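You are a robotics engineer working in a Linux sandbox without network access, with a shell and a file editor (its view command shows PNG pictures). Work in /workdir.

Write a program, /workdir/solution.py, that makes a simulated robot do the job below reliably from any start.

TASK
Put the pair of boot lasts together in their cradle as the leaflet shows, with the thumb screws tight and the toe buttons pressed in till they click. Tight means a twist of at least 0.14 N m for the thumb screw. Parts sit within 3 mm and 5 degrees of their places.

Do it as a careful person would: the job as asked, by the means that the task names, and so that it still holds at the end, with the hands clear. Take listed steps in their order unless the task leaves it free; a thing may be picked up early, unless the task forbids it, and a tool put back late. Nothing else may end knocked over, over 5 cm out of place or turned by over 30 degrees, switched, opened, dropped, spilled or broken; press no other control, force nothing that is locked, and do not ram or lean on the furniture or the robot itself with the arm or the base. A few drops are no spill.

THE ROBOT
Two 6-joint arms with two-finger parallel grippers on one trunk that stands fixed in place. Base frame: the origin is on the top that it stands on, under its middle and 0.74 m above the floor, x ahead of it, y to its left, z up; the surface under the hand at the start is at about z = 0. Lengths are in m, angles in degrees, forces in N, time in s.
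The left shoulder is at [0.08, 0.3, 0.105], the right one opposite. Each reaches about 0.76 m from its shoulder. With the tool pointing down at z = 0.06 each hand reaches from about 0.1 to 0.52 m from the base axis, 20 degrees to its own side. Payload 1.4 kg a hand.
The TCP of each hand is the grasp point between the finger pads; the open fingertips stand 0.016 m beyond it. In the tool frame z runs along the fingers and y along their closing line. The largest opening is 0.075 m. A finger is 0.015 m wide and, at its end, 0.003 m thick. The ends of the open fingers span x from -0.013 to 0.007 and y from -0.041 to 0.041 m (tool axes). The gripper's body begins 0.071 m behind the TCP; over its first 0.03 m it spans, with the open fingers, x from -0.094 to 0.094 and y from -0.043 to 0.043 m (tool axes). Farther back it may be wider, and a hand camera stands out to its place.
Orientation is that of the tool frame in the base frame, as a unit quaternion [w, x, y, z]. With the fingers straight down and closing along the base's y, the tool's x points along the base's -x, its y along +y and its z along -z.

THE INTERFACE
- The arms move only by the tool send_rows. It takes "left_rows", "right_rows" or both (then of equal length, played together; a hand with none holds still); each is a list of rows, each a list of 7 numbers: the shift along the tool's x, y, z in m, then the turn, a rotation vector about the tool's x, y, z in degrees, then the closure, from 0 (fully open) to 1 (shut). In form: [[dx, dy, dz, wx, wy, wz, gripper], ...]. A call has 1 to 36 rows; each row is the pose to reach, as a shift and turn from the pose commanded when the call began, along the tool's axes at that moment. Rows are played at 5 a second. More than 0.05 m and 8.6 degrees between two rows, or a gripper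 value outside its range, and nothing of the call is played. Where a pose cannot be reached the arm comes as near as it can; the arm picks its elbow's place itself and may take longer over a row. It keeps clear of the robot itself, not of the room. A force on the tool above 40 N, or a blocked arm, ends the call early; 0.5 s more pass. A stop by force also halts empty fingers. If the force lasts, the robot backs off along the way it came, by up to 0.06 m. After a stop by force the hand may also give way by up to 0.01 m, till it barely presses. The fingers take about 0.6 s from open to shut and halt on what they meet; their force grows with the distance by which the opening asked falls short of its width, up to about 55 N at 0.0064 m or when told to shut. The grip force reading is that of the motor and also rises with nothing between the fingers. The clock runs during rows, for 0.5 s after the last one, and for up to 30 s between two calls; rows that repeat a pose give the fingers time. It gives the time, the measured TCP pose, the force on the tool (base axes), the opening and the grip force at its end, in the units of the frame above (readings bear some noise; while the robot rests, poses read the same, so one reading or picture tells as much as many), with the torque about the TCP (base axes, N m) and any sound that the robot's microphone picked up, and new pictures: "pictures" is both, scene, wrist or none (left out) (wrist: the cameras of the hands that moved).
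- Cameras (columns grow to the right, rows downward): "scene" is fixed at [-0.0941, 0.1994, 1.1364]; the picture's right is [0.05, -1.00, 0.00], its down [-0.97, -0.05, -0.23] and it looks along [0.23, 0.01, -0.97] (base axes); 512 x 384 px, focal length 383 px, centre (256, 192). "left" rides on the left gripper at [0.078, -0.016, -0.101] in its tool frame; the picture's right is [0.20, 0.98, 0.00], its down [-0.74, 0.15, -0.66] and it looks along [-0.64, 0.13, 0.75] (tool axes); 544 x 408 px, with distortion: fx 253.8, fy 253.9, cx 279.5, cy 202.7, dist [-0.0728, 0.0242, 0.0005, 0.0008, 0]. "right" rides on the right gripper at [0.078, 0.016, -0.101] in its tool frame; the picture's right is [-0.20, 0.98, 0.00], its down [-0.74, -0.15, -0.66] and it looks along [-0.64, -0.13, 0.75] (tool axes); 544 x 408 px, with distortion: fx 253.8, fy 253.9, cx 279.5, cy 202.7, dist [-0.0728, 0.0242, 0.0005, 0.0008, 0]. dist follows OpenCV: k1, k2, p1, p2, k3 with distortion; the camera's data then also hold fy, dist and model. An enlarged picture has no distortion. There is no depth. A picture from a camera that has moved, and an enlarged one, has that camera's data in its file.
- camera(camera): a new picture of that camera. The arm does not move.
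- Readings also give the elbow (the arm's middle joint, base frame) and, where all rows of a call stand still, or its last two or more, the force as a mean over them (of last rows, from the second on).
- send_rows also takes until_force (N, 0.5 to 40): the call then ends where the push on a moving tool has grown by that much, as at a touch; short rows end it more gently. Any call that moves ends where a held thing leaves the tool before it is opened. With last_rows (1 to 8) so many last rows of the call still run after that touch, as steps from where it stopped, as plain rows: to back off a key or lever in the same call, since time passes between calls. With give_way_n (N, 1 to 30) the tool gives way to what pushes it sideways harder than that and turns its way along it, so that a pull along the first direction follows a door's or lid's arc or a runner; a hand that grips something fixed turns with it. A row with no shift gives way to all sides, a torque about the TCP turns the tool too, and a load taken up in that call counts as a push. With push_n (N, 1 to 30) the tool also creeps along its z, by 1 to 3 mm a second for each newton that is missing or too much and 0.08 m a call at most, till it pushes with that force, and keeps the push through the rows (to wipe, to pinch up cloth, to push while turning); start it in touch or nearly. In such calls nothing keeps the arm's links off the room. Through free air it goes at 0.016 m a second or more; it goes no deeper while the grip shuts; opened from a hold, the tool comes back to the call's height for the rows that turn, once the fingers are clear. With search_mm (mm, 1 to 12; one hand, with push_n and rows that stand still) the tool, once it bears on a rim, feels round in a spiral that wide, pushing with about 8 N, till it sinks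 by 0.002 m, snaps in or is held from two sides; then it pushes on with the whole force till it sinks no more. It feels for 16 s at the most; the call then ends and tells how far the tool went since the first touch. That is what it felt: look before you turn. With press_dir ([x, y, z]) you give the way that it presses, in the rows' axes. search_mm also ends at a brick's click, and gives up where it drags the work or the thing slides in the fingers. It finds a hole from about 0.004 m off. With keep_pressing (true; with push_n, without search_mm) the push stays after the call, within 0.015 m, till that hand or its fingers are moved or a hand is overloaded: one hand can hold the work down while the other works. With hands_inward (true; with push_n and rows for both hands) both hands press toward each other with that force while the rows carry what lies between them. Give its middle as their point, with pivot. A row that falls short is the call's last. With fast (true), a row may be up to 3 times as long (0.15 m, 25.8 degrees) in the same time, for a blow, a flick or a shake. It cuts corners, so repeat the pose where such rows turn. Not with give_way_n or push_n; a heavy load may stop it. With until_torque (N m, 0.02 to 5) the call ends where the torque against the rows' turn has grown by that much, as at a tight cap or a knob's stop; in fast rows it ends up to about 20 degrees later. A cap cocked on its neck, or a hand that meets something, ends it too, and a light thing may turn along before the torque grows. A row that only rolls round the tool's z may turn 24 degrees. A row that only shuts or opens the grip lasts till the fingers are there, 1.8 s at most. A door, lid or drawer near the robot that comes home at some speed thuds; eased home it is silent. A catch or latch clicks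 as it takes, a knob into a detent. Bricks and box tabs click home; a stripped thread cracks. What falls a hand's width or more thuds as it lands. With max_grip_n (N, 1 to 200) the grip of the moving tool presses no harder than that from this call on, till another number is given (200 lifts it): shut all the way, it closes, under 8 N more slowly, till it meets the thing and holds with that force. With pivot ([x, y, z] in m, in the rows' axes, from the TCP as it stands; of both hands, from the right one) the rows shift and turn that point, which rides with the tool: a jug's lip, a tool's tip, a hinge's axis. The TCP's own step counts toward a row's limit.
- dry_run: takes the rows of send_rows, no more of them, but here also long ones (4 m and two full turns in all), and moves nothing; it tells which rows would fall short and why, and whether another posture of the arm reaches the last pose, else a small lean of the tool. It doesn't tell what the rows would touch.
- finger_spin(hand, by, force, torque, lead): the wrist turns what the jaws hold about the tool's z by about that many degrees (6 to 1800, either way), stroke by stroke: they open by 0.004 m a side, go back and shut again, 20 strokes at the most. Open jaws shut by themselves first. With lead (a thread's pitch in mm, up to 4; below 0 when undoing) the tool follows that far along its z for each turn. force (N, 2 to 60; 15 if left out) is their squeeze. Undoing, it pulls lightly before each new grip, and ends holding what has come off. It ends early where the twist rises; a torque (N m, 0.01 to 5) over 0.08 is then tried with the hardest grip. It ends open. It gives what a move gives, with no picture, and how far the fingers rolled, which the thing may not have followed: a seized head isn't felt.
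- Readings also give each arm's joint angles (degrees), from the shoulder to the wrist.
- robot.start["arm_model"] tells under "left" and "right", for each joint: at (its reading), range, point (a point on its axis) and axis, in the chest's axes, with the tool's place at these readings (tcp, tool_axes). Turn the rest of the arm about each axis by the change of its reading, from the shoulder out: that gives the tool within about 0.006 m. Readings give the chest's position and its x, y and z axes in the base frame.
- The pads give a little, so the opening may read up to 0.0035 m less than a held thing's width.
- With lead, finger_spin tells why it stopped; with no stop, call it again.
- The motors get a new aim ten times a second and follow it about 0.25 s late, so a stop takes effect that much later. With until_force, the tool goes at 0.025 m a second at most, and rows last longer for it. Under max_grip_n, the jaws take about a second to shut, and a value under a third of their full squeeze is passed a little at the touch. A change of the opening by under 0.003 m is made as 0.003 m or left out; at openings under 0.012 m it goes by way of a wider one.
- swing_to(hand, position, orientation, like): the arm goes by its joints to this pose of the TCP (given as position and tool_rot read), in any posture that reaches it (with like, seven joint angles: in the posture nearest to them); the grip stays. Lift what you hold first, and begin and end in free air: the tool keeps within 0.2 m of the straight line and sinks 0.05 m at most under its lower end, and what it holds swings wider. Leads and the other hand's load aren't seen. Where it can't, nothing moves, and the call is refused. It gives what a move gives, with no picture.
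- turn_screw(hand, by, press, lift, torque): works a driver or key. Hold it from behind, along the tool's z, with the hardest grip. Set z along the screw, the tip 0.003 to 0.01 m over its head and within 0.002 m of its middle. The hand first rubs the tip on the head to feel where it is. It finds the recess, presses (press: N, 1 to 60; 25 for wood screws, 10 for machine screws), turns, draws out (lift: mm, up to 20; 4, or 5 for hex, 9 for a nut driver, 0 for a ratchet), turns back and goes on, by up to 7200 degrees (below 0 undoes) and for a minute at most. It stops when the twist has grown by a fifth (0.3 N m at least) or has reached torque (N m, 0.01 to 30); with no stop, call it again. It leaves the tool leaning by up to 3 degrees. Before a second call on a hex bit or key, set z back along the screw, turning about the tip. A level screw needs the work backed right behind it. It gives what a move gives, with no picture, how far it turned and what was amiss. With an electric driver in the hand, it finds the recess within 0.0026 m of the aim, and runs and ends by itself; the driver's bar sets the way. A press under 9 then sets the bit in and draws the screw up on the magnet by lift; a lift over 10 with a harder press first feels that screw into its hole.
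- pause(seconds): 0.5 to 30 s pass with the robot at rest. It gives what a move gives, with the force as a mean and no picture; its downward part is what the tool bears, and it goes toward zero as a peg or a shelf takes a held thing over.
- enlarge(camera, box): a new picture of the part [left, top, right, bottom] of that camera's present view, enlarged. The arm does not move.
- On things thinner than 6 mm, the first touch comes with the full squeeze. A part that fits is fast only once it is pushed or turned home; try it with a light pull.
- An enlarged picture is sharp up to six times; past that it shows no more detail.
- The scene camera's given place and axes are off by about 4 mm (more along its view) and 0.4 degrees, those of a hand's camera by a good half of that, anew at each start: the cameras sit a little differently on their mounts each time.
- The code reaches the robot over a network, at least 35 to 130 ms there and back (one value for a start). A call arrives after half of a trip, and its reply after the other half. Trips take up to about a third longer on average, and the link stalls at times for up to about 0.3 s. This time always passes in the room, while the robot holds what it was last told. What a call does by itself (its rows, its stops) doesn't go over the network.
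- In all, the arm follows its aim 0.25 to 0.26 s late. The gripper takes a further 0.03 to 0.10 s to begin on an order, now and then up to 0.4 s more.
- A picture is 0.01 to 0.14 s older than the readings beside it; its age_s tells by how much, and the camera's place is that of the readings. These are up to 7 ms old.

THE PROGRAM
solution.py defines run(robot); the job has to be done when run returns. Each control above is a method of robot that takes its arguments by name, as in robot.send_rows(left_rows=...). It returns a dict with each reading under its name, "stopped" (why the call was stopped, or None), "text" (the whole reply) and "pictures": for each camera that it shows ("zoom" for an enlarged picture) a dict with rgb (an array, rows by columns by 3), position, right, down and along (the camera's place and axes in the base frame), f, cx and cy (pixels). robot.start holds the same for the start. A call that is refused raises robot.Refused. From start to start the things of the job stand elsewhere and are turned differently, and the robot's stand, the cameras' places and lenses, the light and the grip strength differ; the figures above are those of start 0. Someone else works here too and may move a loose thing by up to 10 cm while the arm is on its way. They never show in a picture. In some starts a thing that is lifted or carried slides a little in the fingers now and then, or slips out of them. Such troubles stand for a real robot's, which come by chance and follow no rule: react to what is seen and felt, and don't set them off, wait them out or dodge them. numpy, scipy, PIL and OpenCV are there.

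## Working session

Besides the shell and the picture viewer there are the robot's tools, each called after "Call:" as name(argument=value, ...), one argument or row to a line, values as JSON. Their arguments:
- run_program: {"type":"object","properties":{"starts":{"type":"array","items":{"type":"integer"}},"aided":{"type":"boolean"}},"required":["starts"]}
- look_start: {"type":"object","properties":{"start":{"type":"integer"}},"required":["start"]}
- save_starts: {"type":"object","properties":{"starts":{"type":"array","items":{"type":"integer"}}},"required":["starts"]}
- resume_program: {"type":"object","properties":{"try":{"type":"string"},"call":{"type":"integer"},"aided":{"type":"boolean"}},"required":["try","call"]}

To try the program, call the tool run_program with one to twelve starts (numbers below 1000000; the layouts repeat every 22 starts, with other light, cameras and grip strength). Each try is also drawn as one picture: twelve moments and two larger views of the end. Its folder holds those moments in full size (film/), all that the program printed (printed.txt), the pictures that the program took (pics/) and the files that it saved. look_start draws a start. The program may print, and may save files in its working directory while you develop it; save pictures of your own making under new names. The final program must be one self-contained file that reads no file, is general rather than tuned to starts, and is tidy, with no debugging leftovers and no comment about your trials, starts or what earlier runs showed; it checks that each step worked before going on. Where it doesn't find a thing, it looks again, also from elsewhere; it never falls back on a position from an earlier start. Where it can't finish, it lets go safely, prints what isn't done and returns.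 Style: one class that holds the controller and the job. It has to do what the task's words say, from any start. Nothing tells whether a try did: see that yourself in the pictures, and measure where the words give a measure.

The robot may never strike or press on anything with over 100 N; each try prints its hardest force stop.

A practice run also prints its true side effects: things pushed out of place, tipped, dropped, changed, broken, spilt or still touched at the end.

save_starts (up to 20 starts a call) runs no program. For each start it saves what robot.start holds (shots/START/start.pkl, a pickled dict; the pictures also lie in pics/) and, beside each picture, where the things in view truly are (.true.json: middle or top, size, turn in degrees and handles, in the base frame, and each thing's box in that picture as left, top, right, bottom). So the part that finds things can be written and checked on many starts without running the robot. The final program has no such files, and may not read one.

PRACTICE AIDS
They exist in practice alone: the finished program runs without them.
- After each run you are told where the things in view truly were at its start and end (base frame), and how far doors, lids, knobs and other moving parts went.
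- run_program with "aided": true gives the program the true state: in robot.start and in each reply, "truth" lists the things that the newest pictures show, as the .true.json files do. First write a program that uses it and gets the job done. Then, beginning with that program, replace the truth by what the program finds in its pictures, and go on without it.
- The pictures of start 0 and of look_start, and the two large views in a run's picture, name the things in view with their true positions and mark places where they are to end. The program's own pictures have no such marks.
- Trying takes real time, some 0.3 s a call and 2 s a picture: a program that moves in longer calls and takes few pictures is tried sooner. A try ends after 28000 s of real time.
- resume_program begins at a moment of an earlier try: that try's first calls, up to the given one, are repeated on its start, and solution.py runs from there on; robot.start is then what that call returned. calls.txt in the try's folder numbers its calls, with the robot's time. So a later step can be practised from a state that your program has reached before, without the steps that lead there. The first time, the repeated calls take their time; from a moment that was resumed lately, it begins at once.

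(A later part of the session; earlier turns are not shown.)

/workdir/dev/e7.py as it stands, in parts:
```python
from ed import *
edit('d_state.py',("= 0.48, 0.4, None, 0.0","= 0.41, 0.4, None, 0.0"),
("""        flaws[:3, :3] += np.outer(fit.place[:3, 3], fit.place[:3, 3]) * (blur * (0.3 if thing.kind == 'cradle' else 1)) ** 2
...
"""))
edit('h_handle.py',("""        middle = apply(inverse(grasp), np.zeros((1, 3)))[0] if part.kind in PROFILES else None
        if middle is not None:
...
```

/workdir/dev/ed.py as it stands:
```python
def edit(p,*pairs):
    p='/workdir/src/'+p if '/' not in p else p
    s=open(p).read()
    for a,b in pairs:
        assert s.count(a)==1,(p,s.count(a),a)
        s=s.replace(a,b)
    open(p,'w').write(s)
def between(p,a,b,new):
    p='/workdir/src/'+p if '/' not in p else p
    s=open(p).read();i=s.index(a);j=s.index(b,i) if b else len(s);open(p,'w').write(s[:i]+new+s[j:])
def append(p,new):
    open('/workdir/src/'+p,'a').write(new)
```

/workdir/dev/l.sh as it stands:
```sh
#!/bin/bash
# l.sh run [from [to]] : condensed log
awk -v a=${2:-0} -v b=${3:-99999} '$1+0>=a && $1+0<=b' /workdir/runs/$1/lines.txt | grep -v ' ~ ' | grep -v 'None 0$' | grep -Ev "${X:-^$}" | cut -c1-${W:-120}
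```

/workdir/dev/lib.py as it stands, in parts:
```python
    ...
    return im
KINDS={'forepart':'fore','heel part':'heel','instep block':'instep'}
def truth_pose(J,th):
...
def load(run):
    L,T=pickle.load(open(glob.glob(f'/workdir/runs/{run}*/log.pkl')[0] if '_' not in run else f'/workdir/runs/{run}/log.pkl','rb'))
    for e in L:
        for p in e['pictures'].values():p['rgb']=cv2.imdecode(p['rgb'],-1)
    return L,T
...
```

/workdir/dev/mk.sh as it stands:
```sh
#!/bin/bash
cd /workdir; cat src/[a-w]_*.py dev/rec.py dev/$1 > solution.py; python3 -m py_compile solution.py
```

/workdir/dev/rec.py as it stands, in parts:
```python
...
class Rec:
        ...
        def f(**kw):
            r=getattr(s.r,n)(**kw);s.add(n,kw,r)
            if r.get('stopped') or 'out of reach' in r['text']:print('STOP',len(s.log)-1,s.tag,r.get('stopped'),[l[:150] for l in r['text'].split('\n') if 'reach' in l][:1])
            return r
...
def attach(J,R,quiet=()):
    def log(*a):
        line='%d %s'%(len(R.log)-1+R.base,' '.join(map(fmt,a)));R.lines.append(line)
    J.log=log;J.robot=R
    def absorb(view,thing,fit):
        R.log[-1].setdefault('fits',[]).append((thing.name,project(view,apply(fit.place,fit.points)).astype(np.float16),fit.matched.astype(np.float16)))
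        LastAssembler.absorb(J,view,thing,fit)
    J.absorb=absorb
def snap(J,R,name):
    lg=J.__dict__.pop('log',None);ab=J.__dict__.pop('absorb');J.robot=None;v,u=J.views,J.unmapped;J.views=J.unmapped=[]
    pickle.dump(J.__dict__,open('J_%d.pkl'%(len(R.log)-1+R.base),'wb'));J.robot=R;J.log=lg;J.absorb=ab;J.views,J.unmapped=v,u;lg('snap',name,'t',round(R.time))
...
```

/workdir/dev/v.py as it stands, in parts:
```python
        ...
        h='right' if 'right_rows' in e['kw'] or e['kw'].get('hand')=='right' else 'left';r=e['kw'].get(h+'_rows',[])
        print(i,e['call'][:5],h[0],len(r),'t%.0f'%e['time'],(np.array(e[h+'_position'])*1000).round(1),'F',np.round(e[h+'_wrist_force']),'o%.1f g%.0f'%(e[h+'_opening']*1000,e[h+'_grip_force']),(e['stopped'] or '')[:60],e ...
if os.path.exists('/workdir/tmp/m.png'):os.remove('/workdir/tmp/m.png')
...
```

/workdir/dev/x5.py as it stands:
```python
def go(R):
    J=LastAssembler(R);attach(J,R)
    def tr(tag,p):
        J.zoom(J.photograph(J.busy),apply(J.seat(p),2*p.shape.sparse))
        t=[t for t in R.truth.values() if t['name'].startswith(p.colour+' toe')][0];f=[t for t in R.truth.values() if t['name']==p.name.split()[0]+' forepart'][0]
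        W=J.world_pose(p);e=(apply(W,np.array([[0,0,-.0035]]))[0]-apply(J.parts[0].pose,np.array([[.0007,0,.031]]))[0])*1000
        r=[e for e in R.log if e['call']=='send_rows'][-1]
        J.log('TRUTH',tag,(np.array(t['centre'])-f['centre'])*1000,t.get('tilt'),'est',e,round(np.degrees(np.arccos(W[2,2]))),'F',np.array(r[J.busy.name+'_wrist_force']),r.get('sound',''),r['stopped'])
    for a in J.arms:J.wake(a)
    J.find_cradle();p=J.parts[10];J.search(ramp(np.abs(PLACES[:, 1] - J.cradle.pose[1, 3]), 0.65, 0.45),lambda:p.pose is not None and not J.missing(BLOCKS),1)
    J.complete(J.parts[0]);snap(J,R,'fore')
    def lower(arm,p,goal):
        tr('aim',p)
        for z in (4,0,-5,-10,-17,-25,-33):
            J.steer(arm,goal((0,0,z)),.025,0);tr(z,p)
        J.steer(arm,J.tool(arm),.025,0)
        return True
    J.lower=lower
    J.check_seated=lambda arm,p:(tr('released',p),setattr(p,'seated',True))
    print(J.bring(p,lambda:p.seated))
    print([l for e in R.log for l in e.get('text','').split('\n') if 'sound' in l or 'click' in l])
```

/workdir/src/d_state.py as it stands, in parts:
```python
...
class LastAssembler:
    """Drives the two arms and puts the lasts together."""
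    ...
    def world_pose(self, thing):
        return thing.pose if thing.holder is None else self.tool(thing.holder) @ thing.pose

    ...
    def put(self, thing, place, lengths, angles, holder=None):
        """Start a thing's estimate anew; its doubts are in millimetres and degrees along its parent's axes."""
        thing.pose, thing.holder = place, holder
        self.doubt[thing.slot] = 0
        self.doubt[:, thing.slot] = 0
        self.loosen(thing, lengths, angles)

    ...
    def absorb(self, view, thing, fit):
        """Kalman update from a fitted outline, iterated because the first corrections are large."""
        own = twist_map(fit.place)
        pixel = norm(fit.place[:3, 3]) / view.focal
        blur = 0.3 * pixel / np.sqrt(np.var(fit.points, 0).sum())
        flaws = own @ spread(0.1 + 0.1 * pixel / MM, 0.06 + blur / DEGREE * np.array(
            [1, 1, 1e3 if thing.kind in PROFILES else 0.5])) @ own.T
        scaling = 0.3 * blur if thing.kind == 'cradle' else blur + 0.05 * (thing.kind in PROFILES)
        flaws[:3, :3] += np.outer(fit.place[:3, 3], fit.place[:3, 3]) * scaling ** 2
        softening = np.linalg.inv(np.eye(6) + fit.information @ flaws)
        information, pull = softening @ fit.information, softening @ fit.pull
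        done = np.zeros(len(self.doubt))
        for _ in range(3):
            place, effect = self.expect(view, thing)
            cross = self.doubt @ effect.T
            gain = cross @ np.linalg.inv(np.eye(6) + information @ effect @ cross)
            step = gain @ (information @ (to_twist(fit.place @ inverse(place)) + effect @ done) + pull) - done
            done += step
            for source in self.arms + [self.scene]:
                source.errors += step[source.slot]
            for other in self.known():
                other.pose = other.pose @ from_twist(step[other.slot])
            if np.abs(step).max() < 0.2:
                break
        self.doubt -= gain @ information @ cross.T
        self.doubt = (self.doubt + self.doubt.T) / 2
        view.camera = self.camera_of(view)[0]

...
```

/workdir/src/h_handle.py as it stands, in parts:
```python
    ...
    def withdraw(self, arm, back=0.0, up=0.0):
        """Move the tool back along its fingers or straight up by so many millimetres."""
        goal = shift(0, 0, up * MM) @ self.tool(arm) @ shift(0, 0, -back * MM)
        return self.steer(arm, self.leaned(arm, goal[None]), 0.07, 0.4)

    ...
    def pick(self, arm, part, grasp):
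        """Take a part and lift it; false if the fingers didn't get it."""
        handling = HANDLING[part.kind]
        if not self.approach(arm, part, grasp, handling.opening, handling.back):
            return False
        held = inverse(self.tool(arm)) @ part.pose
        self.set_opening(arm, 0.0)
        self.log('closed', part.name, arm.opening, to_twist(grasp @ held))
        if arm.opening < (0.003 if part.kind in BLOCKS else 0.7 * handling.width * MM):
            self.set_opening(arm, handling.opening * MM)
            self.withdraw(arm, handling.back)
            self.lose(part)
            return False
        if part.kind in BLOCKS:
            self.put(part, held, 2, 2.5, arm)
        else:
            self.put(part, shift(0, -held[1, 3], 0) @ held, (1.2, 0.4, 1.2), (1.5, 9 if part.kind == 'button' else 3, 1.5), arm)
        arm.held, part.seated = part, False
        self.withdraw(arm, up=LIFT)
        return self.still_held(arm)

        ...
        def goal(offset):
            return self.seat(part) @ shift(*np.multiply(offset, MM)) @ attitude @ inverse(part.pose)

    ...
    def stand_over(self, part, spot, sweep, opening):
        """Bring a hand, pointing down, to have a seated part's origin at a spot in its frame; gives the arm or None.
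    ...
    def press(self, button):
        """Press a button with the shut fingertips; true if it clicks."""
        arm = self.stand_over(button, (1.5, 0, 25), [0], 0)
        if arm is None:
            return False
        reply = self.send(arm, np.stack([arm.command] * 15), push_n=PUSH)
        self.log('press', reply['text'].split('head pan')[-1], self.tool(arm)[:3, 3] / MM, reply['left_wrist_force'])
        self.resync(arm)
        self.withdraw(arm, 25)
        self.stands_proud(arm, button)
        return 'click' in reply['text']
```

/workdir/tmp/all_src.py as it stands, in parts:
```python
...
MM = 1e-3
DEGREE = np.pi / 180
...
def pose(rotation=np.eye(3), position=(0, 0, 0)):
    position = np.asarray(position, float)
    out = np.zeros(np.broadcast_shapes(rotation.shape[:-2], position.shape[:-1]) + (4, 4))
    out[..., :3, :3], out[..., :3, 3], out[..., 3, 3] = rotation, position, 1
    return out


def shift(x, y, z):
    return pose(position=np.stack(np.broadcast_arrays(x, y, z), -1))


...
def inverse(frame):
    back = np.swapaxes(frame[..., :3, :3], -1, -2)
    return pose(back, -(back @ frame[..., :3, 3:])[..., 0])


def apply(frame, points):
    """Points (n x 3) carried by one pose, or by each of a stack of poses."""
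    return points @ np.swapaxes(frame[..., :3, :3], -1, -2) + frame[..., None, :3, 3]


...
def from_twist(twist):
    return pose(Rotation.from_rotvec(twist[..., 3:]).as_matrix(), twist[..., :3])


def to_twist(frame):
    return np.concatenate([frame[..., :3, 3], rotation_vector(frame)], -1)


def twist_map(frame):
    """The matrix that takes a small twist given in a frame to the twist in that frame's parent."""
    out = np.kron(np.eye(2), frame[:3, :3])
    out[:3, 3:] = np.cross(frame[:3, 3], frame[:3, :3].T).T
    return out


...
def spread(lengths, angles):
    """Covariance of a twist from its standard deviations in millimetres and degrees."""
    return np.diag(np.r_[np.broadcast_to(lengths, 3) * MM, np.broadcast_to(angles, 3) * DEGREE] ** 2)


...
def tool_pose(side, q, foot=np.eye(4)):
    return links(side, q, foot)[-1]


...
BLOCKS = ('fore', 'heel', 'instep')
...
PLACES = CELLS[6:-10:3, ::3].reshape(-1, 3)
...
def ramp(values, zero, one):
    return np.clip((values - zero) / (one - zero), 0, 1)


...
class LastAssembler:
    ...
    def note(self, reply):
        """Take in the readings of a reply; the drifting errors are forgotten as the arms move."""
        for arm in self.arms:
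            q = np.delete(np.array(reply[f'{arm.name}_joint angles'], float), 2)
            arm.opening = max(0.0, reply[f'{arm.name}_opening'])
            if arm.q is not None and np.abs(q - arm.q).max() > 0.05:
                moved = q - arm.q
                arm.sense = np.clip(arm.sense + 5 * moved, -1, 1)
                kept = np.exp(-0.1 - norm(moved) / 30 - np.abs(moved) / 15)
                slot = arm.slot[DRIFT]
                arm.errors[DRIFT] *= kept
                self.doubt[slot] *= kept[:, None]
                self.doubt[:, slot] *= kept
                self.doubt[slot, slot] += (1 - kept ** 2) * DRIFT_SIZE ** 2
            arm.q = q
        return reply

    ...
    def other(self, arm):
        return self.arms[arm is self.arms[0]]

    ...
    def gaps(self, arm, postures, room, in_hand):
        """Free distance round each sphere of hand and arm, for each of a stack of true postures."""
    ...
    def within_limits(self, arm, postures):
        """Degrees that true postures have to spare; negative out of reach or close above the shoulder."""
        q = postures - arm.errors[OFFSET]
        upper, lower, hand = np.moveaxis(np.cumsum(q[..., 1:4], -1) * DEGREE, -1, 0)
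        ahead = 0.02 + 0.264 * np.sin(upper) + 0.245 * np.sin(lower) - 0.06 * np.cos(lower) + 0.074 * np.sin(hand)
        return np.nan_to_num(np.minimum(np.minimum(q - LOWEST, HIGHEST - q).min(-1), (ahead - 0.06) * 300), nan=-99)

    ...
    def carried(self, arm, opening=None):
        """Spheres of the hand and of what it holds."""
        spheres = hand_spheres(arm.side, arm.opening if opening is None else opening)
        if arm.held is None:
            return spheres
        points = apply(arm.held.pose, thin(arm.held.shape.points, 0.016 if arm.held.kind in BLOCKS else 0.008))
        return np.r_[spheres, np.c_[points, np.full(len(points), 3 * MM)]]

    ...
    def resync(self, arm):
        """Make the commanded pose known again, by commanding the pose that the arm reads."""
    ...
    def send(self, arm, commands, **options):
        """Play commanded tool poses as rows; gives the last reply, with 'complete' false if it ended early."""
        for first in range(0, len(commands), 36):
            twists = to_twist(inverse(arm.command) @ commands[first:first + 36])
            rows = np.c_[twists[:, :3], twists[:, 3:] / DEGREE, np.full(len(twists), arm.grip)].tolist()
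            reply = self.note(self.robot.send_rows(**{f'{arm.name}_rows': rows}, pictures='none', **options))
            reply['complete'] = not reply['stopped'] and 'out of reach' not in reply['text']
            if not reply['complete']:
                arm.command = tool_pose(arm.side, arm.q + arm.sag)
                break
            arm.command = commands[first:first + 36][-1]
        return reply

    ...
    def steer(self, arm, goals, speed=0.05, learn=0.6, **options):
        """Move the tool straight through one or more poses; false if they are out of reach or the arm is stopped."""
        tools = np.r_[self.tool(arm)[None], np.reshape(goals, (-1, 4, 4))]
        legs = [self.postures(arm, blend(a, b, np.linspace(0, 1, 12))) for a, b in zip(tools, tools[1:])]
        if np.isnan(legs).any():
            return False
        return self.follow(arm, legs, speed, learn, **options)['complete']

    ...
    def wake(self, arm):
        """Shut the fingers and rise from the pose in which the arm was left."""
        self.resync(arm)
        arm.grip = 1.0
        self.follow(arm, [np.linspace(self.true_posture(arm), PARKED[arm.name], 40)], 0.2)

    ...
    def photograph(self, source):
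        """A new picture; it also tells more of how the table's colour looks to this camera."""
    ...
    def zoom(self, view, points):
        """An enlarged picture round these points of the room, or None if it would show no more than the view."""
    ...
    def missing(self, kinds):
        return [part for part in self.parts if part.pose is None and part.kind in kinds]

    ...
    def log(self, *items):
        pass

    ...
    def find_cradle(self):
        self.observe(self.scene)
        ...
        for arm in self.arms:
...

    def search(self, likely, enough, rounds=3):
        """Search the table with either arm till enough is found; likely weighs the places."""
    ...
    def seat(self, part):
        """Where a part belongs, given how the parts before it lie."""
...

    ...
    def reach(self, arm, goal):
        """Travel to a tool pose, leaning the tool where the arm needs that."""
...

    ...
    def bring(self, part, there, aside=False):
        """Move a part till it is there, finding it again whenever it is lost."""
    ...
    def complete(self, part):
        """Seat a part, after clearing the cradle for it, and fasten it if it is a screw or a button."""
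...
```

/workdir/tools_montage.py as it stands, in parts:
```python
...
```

```bash
cd /workdir/dev; cat > e.py <<'E'
from ed import *
edit('d_state.py',("""        scaling = 0.3 * blur if""","""        if thing.kind == 'button':
            top = twist_map(fit.place @ shift(0, 0, 4.5 * MM))
            flaws += top @ spread(0, 10) @ top.T
        scaling = 0.3 * blur if"""))
edit('h_handle.py',("""            self.put(part, shift(0, -held[1, 3], 0) @ held, (1.2, 0.4, 1.2), (1.5, 9 if part.kind == 'button' else 3, 1.5), arm)
""","""            squared = from_twist(np.r_[0, 0, 0, np.cross([0, held[1, 2], 0], held[:3, 2])]) @ held
            self.put(part, pose(squared[:3, :3], held[:3, 3] * [1, 0, 1]), (1.2, 0.4, 1.2), (1, 2, 1), arm)
"""))
E
python3 e.py
cat > x6.py <<'E'
def go(R):
    J=LastAssembler(R);attach(J,R)
    def tr(tag,p):
        J.zoom(J.photograph(J.busy),apply(J.seat(p),2*p.shape.sparse))
        t=[t for t in R.truth.values() if t['name'].startswith(p.colour+' toe')][0];f=[t for t in R.truth.values() if t['name']==p.name.split()[0]+' forepart'][0]
        W=J.world_pose(p);e=(apply(W,np.array([[0,0,-.0035]]))[0]-apply(J.parts[0].pose,np.array([[.0007,0,.031]]))[0])*1000
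        r=[e for e in R.log if e['call']=='send_rows'][-1]
        J.log('TRUTH',tag,(np.array(t['centre'])-f['centre'])*1000,t.get('tilt'),'est',e,round(np.degrees(np.arccos(W[2,2]))),'F',np.array(r[J.busy.name+'_wrist_force']),r.get('sound',''),r['stopped'])
    for a in J.arms:J.wake(a)
    J.find_cradle();p=J.parts[10];J.search(ramp(np.abs(PLACES[:, 1] - J.cradle.pose[1, 3]), 0.65, 0.45),lambda:p.pose is not None and not J.missing(BLOCKS),1)
    J.complete(J.parts[0]);snap(J,R,'fore')
    def tail(r):return [l for l in r['text'].split('\n') if not l.startswith(('left','right','chest','time','head'))],{k:v for k,v in r.items() if not k.startswith(('left','right','chest','text','pict','truth'))}
    def lower(arm,p,goal):
        tr('aim',p)
        J.steer(arm,goal((0,0,7)),.025,0);tr(7,p)
        t=R.time
        r=J.send(arm,np.stack([arm.command]*5),push_n=12,search_mm=4,press_dir=(-arm.command[2,:3]).tolist());print('search',round(R.time-t,1),*tail(r));tr('felt',p)
        J.resync(arm);tr('relaxed',p)
        return True
    J.lower=lower
    J.check_seated=lambda arm,p:(tr('released',p),setattr(p,'seated',True),J.put(p,J.seat(p),1,1))
    print(J.bring(p,lambda:p.seated));snap(J,R,'in')
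    arm=J.stand_over(p,(1.5,0,25),[0],0);tr('over',p)
    for n in (8,15,22,30):
        t=R.time
        r=J.send(arm,np.stack([arm.command]*15),push_n=n,press_dir=(-arm.command[2,:3]).tolist());print('press',n,round(R.time-t,1),*tail(r));tr('pressed',p)
        J.resync(arm);J.withdraw(arm,5)
    J.withdraw(arm,30);tr('end',p)
E
./mk.sh x6.py
```

```text
(no output)
```

Call:
run_program(
  starts=[1,2,3,18],
  aided=true,
)

```text
start 1: the program crashed; ended at 217 s after 127 calls; force stops 0; side effects: none; picture: runs/023_start1/film.png
truly, at the start (base frame, m): left forepart middle [0.196, 0.188, 0.031], turned -10.0 degrees; left heel part middle [0.372, 0.179, 0.049], turned 175.0 degrees; left instep block middle [0.487, 0.079, 0.024], turned -166.0 degrees; steel thimble middle [0.141, 0.093, 0.021], turned -92.0 degrees; right forepart middle [0.243, 0.569, 0.031], turned 167.0 degrees; right heel part middle [0.417, 0.574, 0.049], turned 177.0 degrees; right instep block middle [0.426, 0.694, 0.024], turned -167.0 degrees; steel thimble middle [0.113, 0.422, 0.021], turned -69.0 degrees; thumb screw middle [0.264, 0.058, 0.036], turned 55.0 degrees; thumb screw middle [0.123, 0.695, 0.007], turned 117.0 degrees; blue toe button middle [0.113, 0.598, 0.007], turned 23.0 degrees; blue mould frame middle [0.418, -0.35, 0.016], turned -90.0 degrees; brass size insert middle [0.385, -0.135, 0.008], turned -90.0 degrees; leaflet middle [0.597, -0.35, 0.133], turned -90.0 degrees; thumb nut middle [0.468, -0.118, 0.027], turned 90.0 degrees; leaflet middle [0.6, 0.382, 0.133], turned -91.0 degrees
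truly, at the end (base frame, m): left forepart middle [0.282, 0.322, 0.036], turned 179.0 degrees; left heel part middle [0.372, 0.179, 0.049], turned 175.0 degrees; left instep block middle [0.487, 0.079, 0.024], turned -166.0 degrees; steel thimble middle [0.141, 0.093, 0.021], turned -92.0 degrees; right forepart middle [0.243, 0.569, 0.031], turned 167.0 degrees; right heel part middle [0.417, 0.574, 0.049], turned 177.0 degrees; right instep block middle [0.426, 0.694, 0.024], turned -167.0 degrees; steel thimble middle [0.113, 0.422, 0.021], turned -69.0 degrees; thumb screw middle [0.264, 0.058, 0.036], turned 55.0 degrees; red toe button middle [0.255, 0.322, 0.042], turned 129.0 degrees; thumb screw middle [0.123, 0.695, 0.007], turned 117.0 degrees; blue toe button middle [0.113, 0.598, 0.007], turned 23.0 degrees; leaflet middle [0.6, 0.382, 0.133], turned -91.0 degrees; black tread block middle [0.099, -0.018, 0.01], turned -89.0 degrees; orange tread block middle [0.3, -0.05, 0.01], turned -43.0 degrees; thumb nut middle [0.468, -0.118, 0.027], turned 90.0 degrees
search 17.8 ['the left tool went since the first touch: [-0.0017, 0.001, -0.0008]'] {'stopped': None, 'time': 211.7, 'the left tool went since the first touch': [-0.0017, 0.001, -0.0008], 'complete': True}
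True
Traceback (most recent call last):
  File "solution.py", line 2064, in run
    try: go(R)
         ~~^^^
  File "solution.py", line 2107, in go
    print(J.bring(p,lambda:p.seated));snap(J,R,'in')
                                      ~~~~^^^^^^^^^^
  File "solution.py", line 2081, in snap
    pickle.dump(J.__dict__,open('J_%d.pkl'%(len(R.log)-1+R.base),'wb'));J.robot=R;J.log=lg;J.absorb=ab;J.views,J.unmapped=v,u;lg('snap',name,'t',round(R.time))
    ~~~~~~~~~~~^^^^^^^^^^^^^^^^^^^^^^^^^^^^^^^^^^^^^^^^^^^^^^^^^^^^^^^^
AttributeError: Can't get local object 'go.<locals>.lower'

start 2: the program crashed; ended at 224 s after 140 calls; force stops 0; side effects: none; picture: runs/023_start2/film.png
truly, at the start (base frame, m): left forepart middle [0.252, -0.02, 0.031], turned -177.0 degrees; left heel part middle [0.417, -0.014, 0.049], turned -177.0 degrees; left instep block middle [0.509, -0.109, 0.024], turned 177.0 degrees; steel thimble middle [0.156, 0.065, 0.021], turned 162.0 degrees; right forepart middle [0.221, 0.396, 0.031], turned 170.0 degrees; right heel part middle [0.417, 0.374, 0.049], turned 177.0 degrees; right instep block middle [0.523, 0.487, 0.024], turned -165.0 degrees; steel thimble middle [0.292, 0.124, 0.026], turned 80.0 degrees; thumb screw middle [0.106, -0.125, 0.007], turned -179.0 degrees; red toe button middle [0.25, -0.202, 0.007], turned 97.0 degrees; thumb screw middle [0.072, 0.174, 0.008], turned 28.0 degrees; blue toe button middle [0.339, 0.538, 0.007], turned -114.0 degrees; thumb nut middle [0.468, -0.318, 0.027], turned 90.0 degrees; brass size insert middle [0.385, -0.335, 0.008], turned -90.0 degrees; black tread block middle [0.386, -0.251, 0.01], turned -101.0 degrees; guide pin middle [0.468, -0.258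, 0.027], turned 90.0 degrees
truly, at the end (base frame, m): left forepart middle [0.283, 0.122, 0.036], turned -180.0 degrees; left heel part middle [0.417, -0.014, 0.049], turned -177.0 degrees; left instep block middle [0.509, -0.109, 0.024], turned 177.0 degrees; steel thimble middle [0.156, 0.065, 0.021], turned 162.0 degrees; right forepart middle [0.221, 0.396, 0.031], turned 170.0 degrees; right heel part middle [0.417, 0.374, 0.049], turned 177.0 degrees; right instep block middle [0.523, 0.487, 0.024], turned -165.0 degrees; steel thimble middle [0.404, -0.132, 0.021], turned 20.0 degrees; thumb screw middle [0.106, -0.125, 0.007], turned -179.0 degrees; red toe button middle [0.255, 0.122, 0.042], turned 165.0 degrees; black tread block middle [0.21, -0.248, 0.01], turned -117.0 degrees; orange tread block middle [0.3, -0.25, 0.01], turned -43.0 degrees; leaflet middle [0.597, 0.18, 0.133], turned -90.0 degrees; black tread block middle [0.386, -0.251, 0.01], turned -101.0 degrees
search 18.4 ['the right tool went since the first touch: [0.0009, -0.0001, -0.0005]'] {'stopped': None, 'time': 218.2, 'the right tool went since the first touch': [0.0009, -0.0001, -0.0005], 'complete': True}
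True
Traceback (most recent call last):
  File "solution.py", line 2064, in run
    try: go(R)
         ~~^^^
  File "solution.py", line 2107, in go
    print(J.bring(p,lambda:p.seated));snap(J,R,'in')
                                      ~~~~^^^^^^^^^^
  File "solution.py", line 2081, in snap
    pickle.dump(J.__dict__,open('J_%d.pkl'%(len(R.log)-1+R.base),'wb'));J.robot=R;J.log=lg;J.absorb=ab;J.views,J.unmapped=v,u;lg('snap',name,'t',round(R.time))
    ~~~~~~~~~~~^^^^^^^^^^^^^^^^^^^^^^^^^^^^^^^^^^^^^^^^^^^^^^^^^^^^^^^^
AttributeError: Can't get local object 'go.<locals>.lower'

start 3: the program crashed; ended at 320 s after 192 calls; force stops 0; side effects: last plug l is still touched; picture: runs/023_start3/film.png
truly, at the start (base frame, m): left forepart middle [0.202, 0.03, 0.031], turned -177.0 degrees; left heel part middle [0.367, 0.036, 0.049], turned -177.0 degrees; left instep block middle [0.392, -0.06, 0.024], turned -174.0 degrees; steel thimble middle [0.124, 0.187, 0.021], turned -165.0 degrees; right forepart middle [0.054, 0.485, 0.031], turned -157.0 degrees; right heel part middle [0.302, 0.415, 0.049], turned -179.0 degrees; right instep block middle [0.349, 0.571, 0.024], turned -157.0 degrees; steel thimble middle [0.128, 0.257, 0.021], turned 18.0 degrees; thumb screw middle [0.054, 0.096, 0.007], turned 145.0 degrees; red toe button middle [0.29, -0.13, 0.007], turned -118.0 degrees; thumb screw middle [0.45, 0.508, 0.008], turned 106.0 degrees; thumb nut middle [0.418, -0.268, 0.027], turned 90.0 degrees; brass size insert middle [0.335, -0.285, 0.008], turned -90.0 degrees; guide pin middle [0.418, -0.208, 0.027], turned 90.0 degrees; leaflet middle [0.547, 0.23, 0.133], turned -90.0 degrees; black tread block middle [0.336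, -0.201, 0.01], turned -101.0 degrees
truly, at the end (base frame, m): left forepart middle [0.227, 0.171, 0.036], turned -180.0 degrees; left heel part middle [0.367, 0.036, 0.049], turned -177.0 degrees; left instep block middle [0.392, -0.06, 0.024], turned -174.0 degrees; right forepart middle [0.054, 0.485, 0.031], turned -157.0 degrees; right heel part middle [0.302, 0.415, 0.049], turned -179.0 degrees; right instep block middle [0.349, 0.571, 0.024], turned -157.0 degrees; steel thimble middle [0.474, -0.139, 0.021], turned -131.0 degrees; thumb screw middle [0.054, 0.096, 0.007], turned 145.0 degrees; red toe button middle [0.197, 0.166, 0.081], turned -169.0 degrees; thumb screw middle [0.45, 0.508, 0.008], turned 106.0 degrees; leaflet middle [0.547, 0.23, 0.133], turned -90.0 degrees; black tread block middle [0.16, -0.198, 0.01], turned -117.0 degrees; orange tread block middle [0.25, -0.2, 0.01], turned -43.0 degrees; guide pin middle [0.418, -0.208, 0.027], turned 90.0 degrees; thumb nut middle [0.418, -0.268, 0.027], turned 90.0 degrees; black tread block middle [0.336, -0.201, 0.01], turned -101.0 degrees
STOP 191  None ["left hand out of reach, approached as far as the arm can: row 22 (row 22: the arm would meet the robot's body; short by 0.003 m and 2.0 degrees)"]
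False
Traceback (most recent call last):
  File "solution.py", line 2064, in run
    try: go(R)
         ~~^^^
  File "solution.py", line 2107, in go
    print(J.bring(p,lambda:p.seated));snap(J,R,'in')
                                      ~~~~^^^^^^^^^^
  File "solution.py", line 2081, in snap
    pickle.dump(J.__dict__,open('J_%d.pkl'%(len(R.log)-1+R.base),'wb'));J.robot=R;J.log=lg;J.absorb=ab;J.views,J.unmapped=v,u;lg('snap',name,'t',round(R.time))
    ~~~~~~~~~~~^^^^^^^^^^^^^^^^^^^^^^^^^^^^^^^^^^^^^^^^^^^^^^^^^^^^^^^^
AttributeError: Can't get local object 'go.<locals>.lower'

start 18: the program crashed; ended at 204 s after 113 calls; force stops 0; side effects: none; picture: runs/023_start18/film.png
truly, at the start (base frame, m): left forepart middle [0.213, 0.212, 0.031], turned 177.0 degrees; left heel part middle [0.417, 0.186, 0.049], turned -177.0 degrees; left instep block middle [0.407, 0.06, 0.024], turned -179.0 degrees; steel thimble middle [0.237, 0.094, 0.021], turned -127.0 degrees; right forepart middle [0.099, 0.524, 0.031], turned 60.0 degrees; right heel part middle [0.381, 0.583, 0.049], turned -174.0 degrees; thumb screw middle [0.597, 0.112, 0.008], turned -142.0 degrees; red toe button middle [0.513, 0.104, 0.007], turned 123.0 degrees; thumb screw middle [0.105, 0.723, 0.008], turned 44.0 degrees; blue mould frame middle [0.418, -0.35, 0.016], turned -90.0 degrees; brass size insert middle [0.385, -0.135, 0.008], turned -90.0 degrees; leaflet middle [0.597, -0.35, 0.133], turned -90.0 degrees; thumb nut middle [0.468, -0.118, 0.027], turned 90.0 degrees; leaflet middle [0.587, 0.473, 0.133], turned -87.0 degrees; guide pin middle [0.468, -0.058, 0.027], turned 90.0 degrees; black tread block middle [0.215, -0.136, 0.01], turned -56.0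 degrees
truly, at the end (base frame, m): left forepart middle [0.277, 0.322, 0.036], turned 180.0 degrees; left heel part middle [0.417, 0.186, 0.049], turned -177.0 degrees; left instep block middle [0.407, 0.06, 0.024], turned -179.0 degrees; steel thimble middle [0.237, 0.094, 0.021], turned -127.0 degrees; right forepart middle [0.099, 0.524, 0.031], turned 60.0 degrees; right heel part middle [0.381, 0.583, 0.049], turned -174.0 degrees; right instep block middle [0.412, 0.685, 0.024], turned 173.0 degrees; thumb screw middle [0.597, 0.112, 0.008], turned -142.0 degrees; red toe button middle [0.513, 0.104, 0.007], turned 123.0 degrees; thumb screw middle [0.105, 0.723, 0.008], turned 44.0 degrees; guide pin middle [0.468, -0.058, 0.027], turned 90.0 degrees; black tread block middle [0.386, -0.051, 0.01], turned -101.0 degrees; thumb nut middle [0.468, -0.118, 0.027], turned 90.0 degrees; leaflet middle [0.587, 0.473, 0.133], turned -87.0 degrees; orange tread block middle [0.3, -0.05, 0.01], turned -43.0 degrees; brass size insert middle [0.385, -0.135, 0.008], turned -90.0 degrees
False
Traceback (most recent call last):
  File "solution.py", line 2064, in run
    try: go(R)
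         ~~^^^
  File "solution.py", line 2107, in go
    print(J.bring(p,lambda:p.seated));snap(J,R,'in')
                                      ~~~~^^^^^^^^^^
  File "solution.py", line 2081, in snap
    pickle.dump(J.__dict__,open('J_%d.pkl'%(len(R.log)-1+R.base),'wb'));J.robot=R;J.log=lg;J.absorb=ab;J.views,J.unmapped=v,u;lg('snap',name,'t',round(R.time))
    ~~~~~~~~~~~^^^^^^^^^^^^^^^^^^^^^^^^^^^^^^^^^^^^^^^^^^^^^^^^^^^^^^^^
AttributeError: Can't get local object 'go.<locals>.lower'
```

```bash
cd /workdir/dev; python3 - <<'E'
s=open('rec.py').read()
s=s.replace("pickle.dump(J.__dict__,open(","pickle.dump({k:v for k,v in J.__dict__.items() if not callable(v)},open(")
open('rec.py','w').write(s)
E
for s in 1 2 18 3; do echo == $s; W=150 ./l.sh 023_start$s | grep -A60 'snap fore'  ; done; W=150 ./l.sh 023_start18 | head -40
```

```text
== 1
90 snap fore t 161
90 move left button (left 4.3 True)
99 closed left button 0.0124 [-0.0011 -0.0002 0.0002 -0.0004 0.0019 -0.0101]
102 in hand [-1.6 -1.1 -1.6 -3.3 -4.3 -0.7]
105 aim left button True 16.6
108 aim left button True 1.4
111 aim left button True 0.4
113 TRUTH aim [-27.0 0.0 19.0] 4 est [-27.5 -1.2 18.4] 1 F [0.00 -0.90 -0.50]  None
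116 TRUTH 7 [-27.0 1.0 13.0] 4 est [-27.0 -1.1 13.0] 0 F [0.8 1.7 0.6]  None
119 TRUTH felt [-28.0 0.0 8.0] 7 est [-25.4 1.3 4.4] 7 F [4.2 -1.8 8.0]  None
122 TRUTH relaxed [-28.0 -1.0 9.0] 7 est [-23.6 -0.8 8.0] 8 F [4.2 -1.8 8.0]  None
127 TRUTH released [-27.0 0.0 6.0] 0 est [-23.6 -0.8 8.0] 8 F [0.20 -1.00 0.80]  None
== 2
72 snap fore t 120
77 move left button (right 7 False)
86 closed left button 0.0125 [0.0004 0.0001 -0.0006 -0.0040 -0.0015 -0.0003]
89 in hand [0.49 0.07 -0.48 -0.00 -0.62 -0.01]
99 move left button (right 3.3 True)
109 closed left button 0.0125 [0.0021 0.0000 0.0001 -0.0011 -0.0021 -0.0010]
112 in hand [2.3 0.1 0.9 -0.0 -0.3 -0.1]
115 aim left button True 14.4
120 aim left button False 2.8
123 aim left button False 1.6
126 TRUTH aim [-28.0 1.0 18.0] 0 est [-26.9 1.0 18.8] 0 F [0.40 -0.10 0.00]  None
129 TRUTH 7 [-28.0 1.0 11.0] 0 est [-27.0 0.5 12.3] 0 F [0.80 0.00 0.20]  None
132 TRUTH felt [-28.0 1.0 6.0] 6 est [-25.1 1.6 4.9] 7 F [0.7 0.7 9.2]  None
135 TRUTH relaxed [-28.0 1.0 6.0] 7 est [-22.4 0.1 8.0] 7 F [0.7 0.7 9.2]  None
140 TRUTH released [-28.0 0.0 6.0] 0 est [-22.4 0.1 8.0] 7 F [0.80 -1.20 -0.70]  None
== 18
53 snap fore t 81
53 move left button (left 10 False)
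70 move left button None
78 move left button None
87 move left button None
97 move left button None
105 move left button None
113 move left button None
== 3
153 snap fore t 262
153 move left button (left 7.6 False)
164 closed left button 0.0129 [0.0005 -0.0006 0.0000 0.0003 -0.0008 -0.0010]
167 in hand [-0.21 -0.51 -0.03 0.25 -0.22 -0.06]
177 move left button (left 3.7 True)
187 closed left button 0.0126 [-0.0011 -0.0001 -0.0023 -0.0040 0.0041 -0.0016]
190 in hand [-2.3 0.2 -2.9 -0.1 -0.1 -0.1]
9 fore ((l 0.76) (r 0.46) (r 0.46))
9 heel ((r 0.87) (l 0.56))
11 fore ((r 0.87) (l 0.41))
12 right button [0.28 0.76 0.01] 0.62 1
15 heel ((l 0.94) (r 0.66))
15 instep ((l 0.21))
16 left button [0.52 0.10 0.01] 0.67 1
18 instep ((r 0.21))
20 left thimble [0.25 0.09 0.04] 0.66 1
23 left screw [0.63 0.12 0.01] 0.61 1
25 instep ((l 0.93) (r 0.54))
29 instep ((r 0.93) (l 0.7))
29 move left fore (left 0.3 True)
36 closed left fore 0.0254 [-0.0003 0.0002 0.0003 0.0043 -0.0000 -0.0009]
38 in hand [-0.17 0.55 1.06 0.45 0.28 0.16]
40 aim left fore True 19
44 aim left fore True 2.3
47 aim left fore True 0.5
48 stage (-1.5 0 3) [-0.9 0.6 2.8 0.1 -0.1 -0.2]
49 stage (1.5 0 -2) [1.06 0.16 0.30 0.05 0.13 -0.07]
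53 seated? left fore [0.71 -0.02 0.07 0.38 -0.04 -0.16]
53 snap fore t 81
53 move left button (left 10 False)
70 move left button None
78 move left button None
87 move left button None
97 move left button None
105 move left button None
113 move left button None
```

```bash
cd /workdir/dev; cat > t11.py <<'E'
from lib import *
import re
seen=set()
for d in sorted(glob.glob('/workdir/runs/*/log.pkl')):
    run=d.split('/')[-2]
    if int(run[:3])<6: continue
    try: L,T=load(run)
    except Exception as ex: continue
    for i,e in enumerate(L):
        m=re.findall(r'(\w+) hand out of reach[^\n]*',e.get('text',''))
        if m:
            h=m[0];l=[l for l in e['text'].split('\n') if 'out of reach' in l][0]
            print(run,i,h,np.round(np.array(e[h+'_position'])*1000),np.round(np.delete(e[h+'_joint angles'],2)),np.round(e[h+'_elbow'],2),l[l.index('row'):][:110])
E
python3 t11.py; sed -n 1,30p lib.py | cut -c1-200
```

```text
020_start6 71 right [122. -73. 128.] [102. -11. 122.  74. 115. -94.] [ 0.07 -0.33  0.36] row 7 (row 7: the arm would meet the robot's body; short by 0.01 m and 3.0 degrees)
021_start17 57 right [-45. 226. 256.] [99. 37. 34. 73. 97. 94.] [ 0.03 -0.12  0.32] row 2 (row 2: the arm would meet the other arm; short by 0.013 m and 3.0 degrees)
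021_start9 285 right [133. 194.  82.] [82. 50. 43. 70. 88. -8.] [ 0.09 -0.08  0.28] row 16 (row 16: the arm would meet the other arm; short by 0.016 m and 2.0 degrees)
021_start9 287 right [132. 194.  83.] [82. 50. 42. 70. 88. -8.] [ 0.09 -0.08  0.27] row 1 (row 1: the arm would meet the other arm; short by 0.019 m and 2.0 degrees)
021_start9 288 right [132. 194.  83.] [82. 50. 42. 70. 88. -8.] [ 0.09 -0.08  0.27] row 1 (row 1: the arm would meet the other arm; short by 0.019 m and 2.0 degrees)
021_start9 289 right [132. 194.  83.] [82. 50. 42. 70. 88. -8.] [ 0.09 -0.08  0.27] row 1 (row 1: the arm would meet the other arm; short by 0.019 m and 2.0 degrees)
021_start9 290 right [132. 194.  83.] [82. 50. 42. 70. 88. -8.] [ 0.09 -0.08  0.27] row 1 (row 1: the arm would meet the other arm; short by 0.019 m and 2.0 degrees)
021_start9 291 right [132. 194.  83.] [82. 50. 42. 70. 88. -8.] [ 0.09 -0.08  0.27] row 1 (row 1: the arm would meet the other arm; short by 0.019 m and 2.0 degrees)
021_start9 292 right [132. 194.  83.] [82. 50. 42. 70. 88. -8.] [ 0.09 -0.08  0.27] row 1 (row 1: the arm would meet the other arm; short by 0.02 m and 2.0 degrees)
023_start3 191 left [175. 166.  95.] [106. -21. 150.  65. 136. -63.] [0.08 0.37 0.35] row 22 (row 22: the arm would meet the robot's body; short by 0.003 m and 2.0 degrees)
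import glob,sys,pickle,time,os
sys.path.insert(0,'/workdir')
from tools_montage import montage
_src=''.join(open(f).read() for f in sorted(glob.glob('/workdir/src/[a-w]_*.py')))
open('/workdir/tmp/all_src.py','w').write(_src)
exec(compile(_src,'/workdir/tmp/all_src.py','exec'))
np.set_printoptions(precision=3,suppress=True,linewidth=170)
class Fake:
    def __init__(s,st): s.start=st
def show(view,fits,sc=1.5,gamma=.8):
    im=cv2.resize((255*(view.rgb[...,::-1]/255.)**gamma).astype(np.uint8),None,fx=sc,fy=sc,interpolation=cv2.INTER_CUBIC)
    for f in fits:
        if f is None:continue
        U=(project(view,apply(f.place,f.points))+.5)*sc-.5
        for u,m in zip(U,f.matched):
            if abs(u).max()<3000:cv2.circle(im,tuple(np.round(u*16).astype(int).tolist()),12,(0,255,255) if m>.4 else (0,0,255),-1,cv2.LINE_AA,4)
        cv2.putText(im,'%.2f'%f.share,tuple(np.median(U,0).astype(int).tolist()),0,.5,(255,0,255),2)
    return im
KINDS={'forepart':'fore','heel part':'heel','instep block':'instep'}
def truth_pose(J,th):
    "-> thing,pose for green parts"
    n=th['name'].split(' ',1)
    if n[-1] not in KINDS:return None,None
    t=[p for p in J.parts if p.name==n[0]+' '+KINDS[n[1]]][0];P=t.shape.points;c=(P.min(0)+P.max(0))/2
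    return t,shift(*th['centre'])@turn(Z,th['yaw'])@shift(*-c)
def load(run):
    L,T=pickle.load(open(glob.glob(f'/workdir/runs/{run}*/log.pkl')[0] if '_' not in run else f'/workdir/runs/{run}/log.pkl','rb'))
    for e in L:
        for p in e['pictures'].values():p['rgb']=cv2.imdecode(p['rgb'],-1)
    return L,T
```

View /workdir/runs/023_start3/film.png

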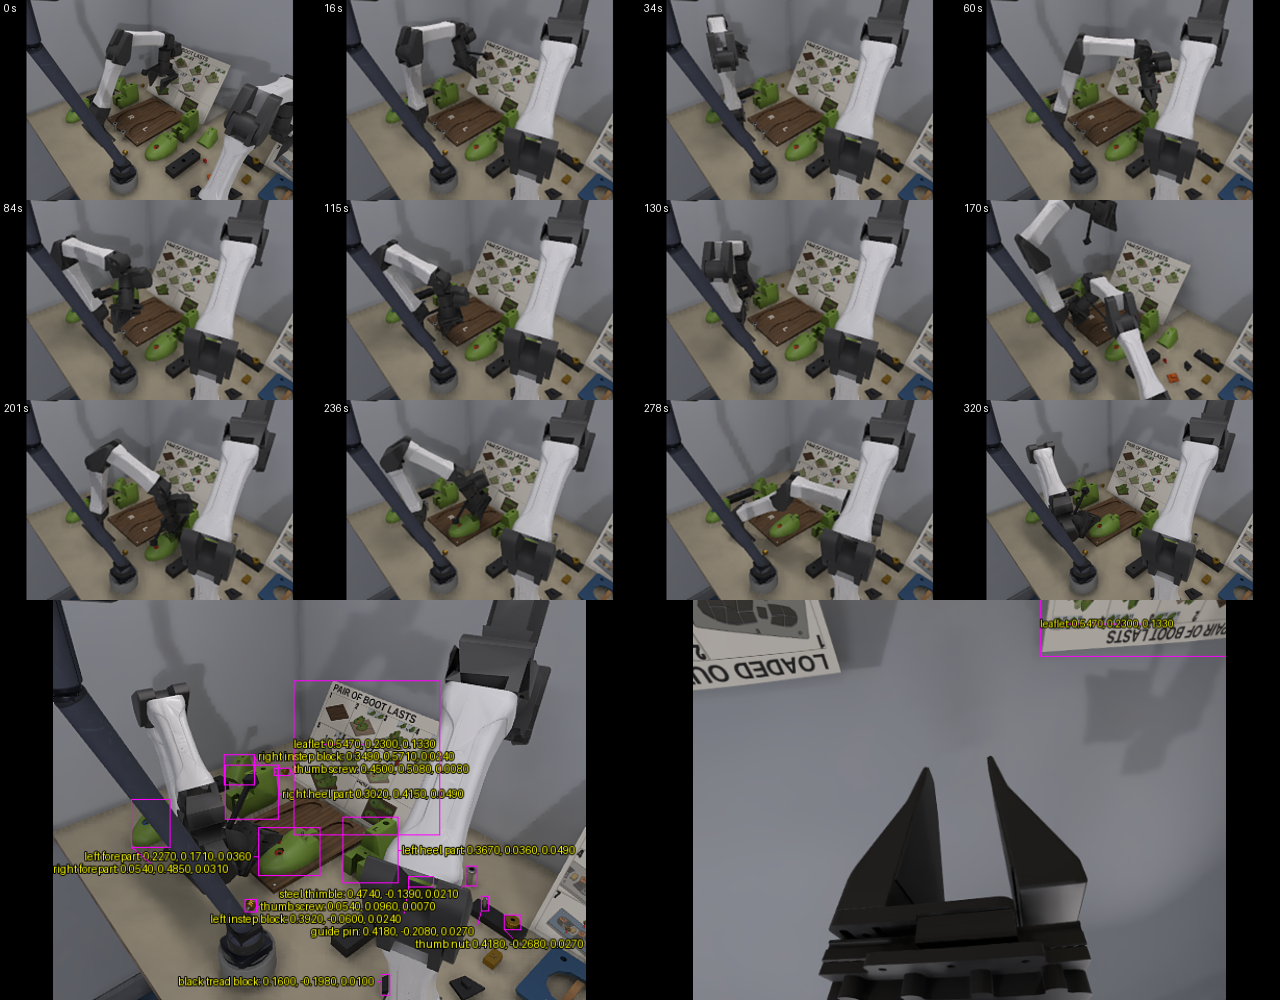

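```bash
cd /workdir/dev; cat > x7.py <<'E'
def go(R):
    J=LastAssembler(R);attach(J,R);out=[]
    for a in J.arms:J.wake(a)
    rng=np.random.default_rng(int(abs(R.start['left_position'][0])*1e4))
    for a in J.arms:
        q=rng.uniform([-140,-45,20,5,20,-115],[165,85,172,86,160,115],(60000,6));q=q[J.within_limits(a,q)>2]
        T=tool_pose(a.side,q);q=q[(T[:,2,3]>0)&(T[:,2,3]<.3)&(T[:,2,2]<0)]
        room=J.room(a);room.floor=-1;J.wall=2
        g=J.gaps(a,q,room,J.carried(a,.03)).min(1);q=q[(g<.012)&(g>-.03)][:330]
        for goal in q:
            way=a.q+np.linspace(0,1,37)[1:,None]**.5*(goal-a.q)
            tw=to_twist(inverse(a.command)@tool_pose(a.side,way));rows=np.c_[tw[:,:3],tw[:,3:]/DEGREE,np.full(36,.6)].tolist()
            try:r=R.r.dry_run(**{a.name+'_rows':rows})
            except R.Refused as e:r={'text':'REFUSED '+str(e)}
            out.append((a.side,way,J.other(a).q,r['text']))
    pickle.dump(out,open('probe.pkl','wb'))
    for o in out[:4]:print(o[3][:500])
E
./mk.sh x7.py
```

```text
(no output)
```

Call:
run_program(
  starts=[3],
)

```text
start 3: the program ran to its end; ended at 78 s after 664 calls; force stops 0; side effects: none; picture: runs/024_start3/film.png
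truly, at the start (base frame, m): left forepart middle [0.202, 0.03, 0.031], turned -177.0 degrees; left heel part middle [0.367, 0.036, 0.049], turned -177.0 degrees; left instep block middle [0.392, -0.06, 0.024], turned -174.0 degrees; steel thimble middle [0.124, 0.187, 0.021], turned -165.0 degrees; right forepart middle [0.054, 0.485, 0.031], turned -157.0 degrees; right heel part middle [0.302, 0.415, 0.049], turned -179.0 degrees; right instep block middle [0.349, 0.571, 0.024], turned -157.0 degrees; steel thimble middle [0.128, 0.257, 0.021], turned 18.0 degrees; thumb screw middle [0.054, 0.096, 0.007], turned 145.0 degrees; red toe button middle [0.29, -0.13, 0.007], turned -118.0 degrees; thumb screw middle [0.45, 0.508, 0.008], turned 106.0 degrees; thumb nut middle [0.418, -0.268, 0.027], turned 90.0 degrees; brass size insert middle [0.335, -0.285, 0.008], turned -90.0 degrees; guide pin middle [0.418, -0.208, 0.027], turned 90.0 degrees; leaflet middle [0.547, 0.23, 0.133], turned -90.0 degrees; black tread block middle [0.336, -0.201, 0.01], turned -101.0 degrees
truly, at the end (base frame, m): left forepart middle [0.202, 0.03, 0.031], turned -177.0 degrees; left heel part middle [0.367, 0.036, 0.049], turned -177.0 degrees; left instep block middle [0.392, -0.06, 0.024], turned -174.0 degrees; steel thimble middle [0.124, 0.187, 0.021], turned -165.0 degrees; right forepart middle [0.054, 0.485, 0.031], turned -157.0 degrees; right heel part middle [0.302, 0.415, 0.049], turned -179.0 degrees; right instep block middle [0.349, 0.571, 0.024], turned -157.0 degrees; steel thimble middle [0.128, 0.257, 0.021], turned 18.0 degrees; thumb screw middle [0.054, 0.096, 0.007], turned 145.0 degrees; thumb screw middle [0.45, 0.508, 0.008], turned 106.0 degrees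; leaflet middle [0.547, 0.23, 0.133], turned -90.0 degrees; guide pin middle [0.418, -0.208, 0.027], turned 90.0 degrees; thumb nut middle [0.418, -0.268, 0.027], turned 90.0 degrees; brass size insert middle [0.335, -0.285, 0.008], turned -90.0 degrees; black tread block middle [0.251, -0.285, 0.01], turned -97.0 degrees
every row is in reach
left hand would fall short: row 21, 22, 23, 24, 25, 26, 27, 28, 29, 30, 31, 32, 33, 34, 35, 36 (row 21: the arm would meet the robot's body; short by 0.01 m and 1.0 degrees; no clear posture reaches the last pose from here; it does with the tool turned by [-4.0, -14.0, 1.0] degrees about the base axes)
every row is in reach
left hand would fall short: row 31, 32, 33, 34, 35, 36 (row 31: the arm would meet the other arm; short by 0.004 m and 1.0 degrees; no clear posture reaches the last pose from here; it does with the tool turned by [-8.0, -6.0, -12.0] degrees about the base axes)
```

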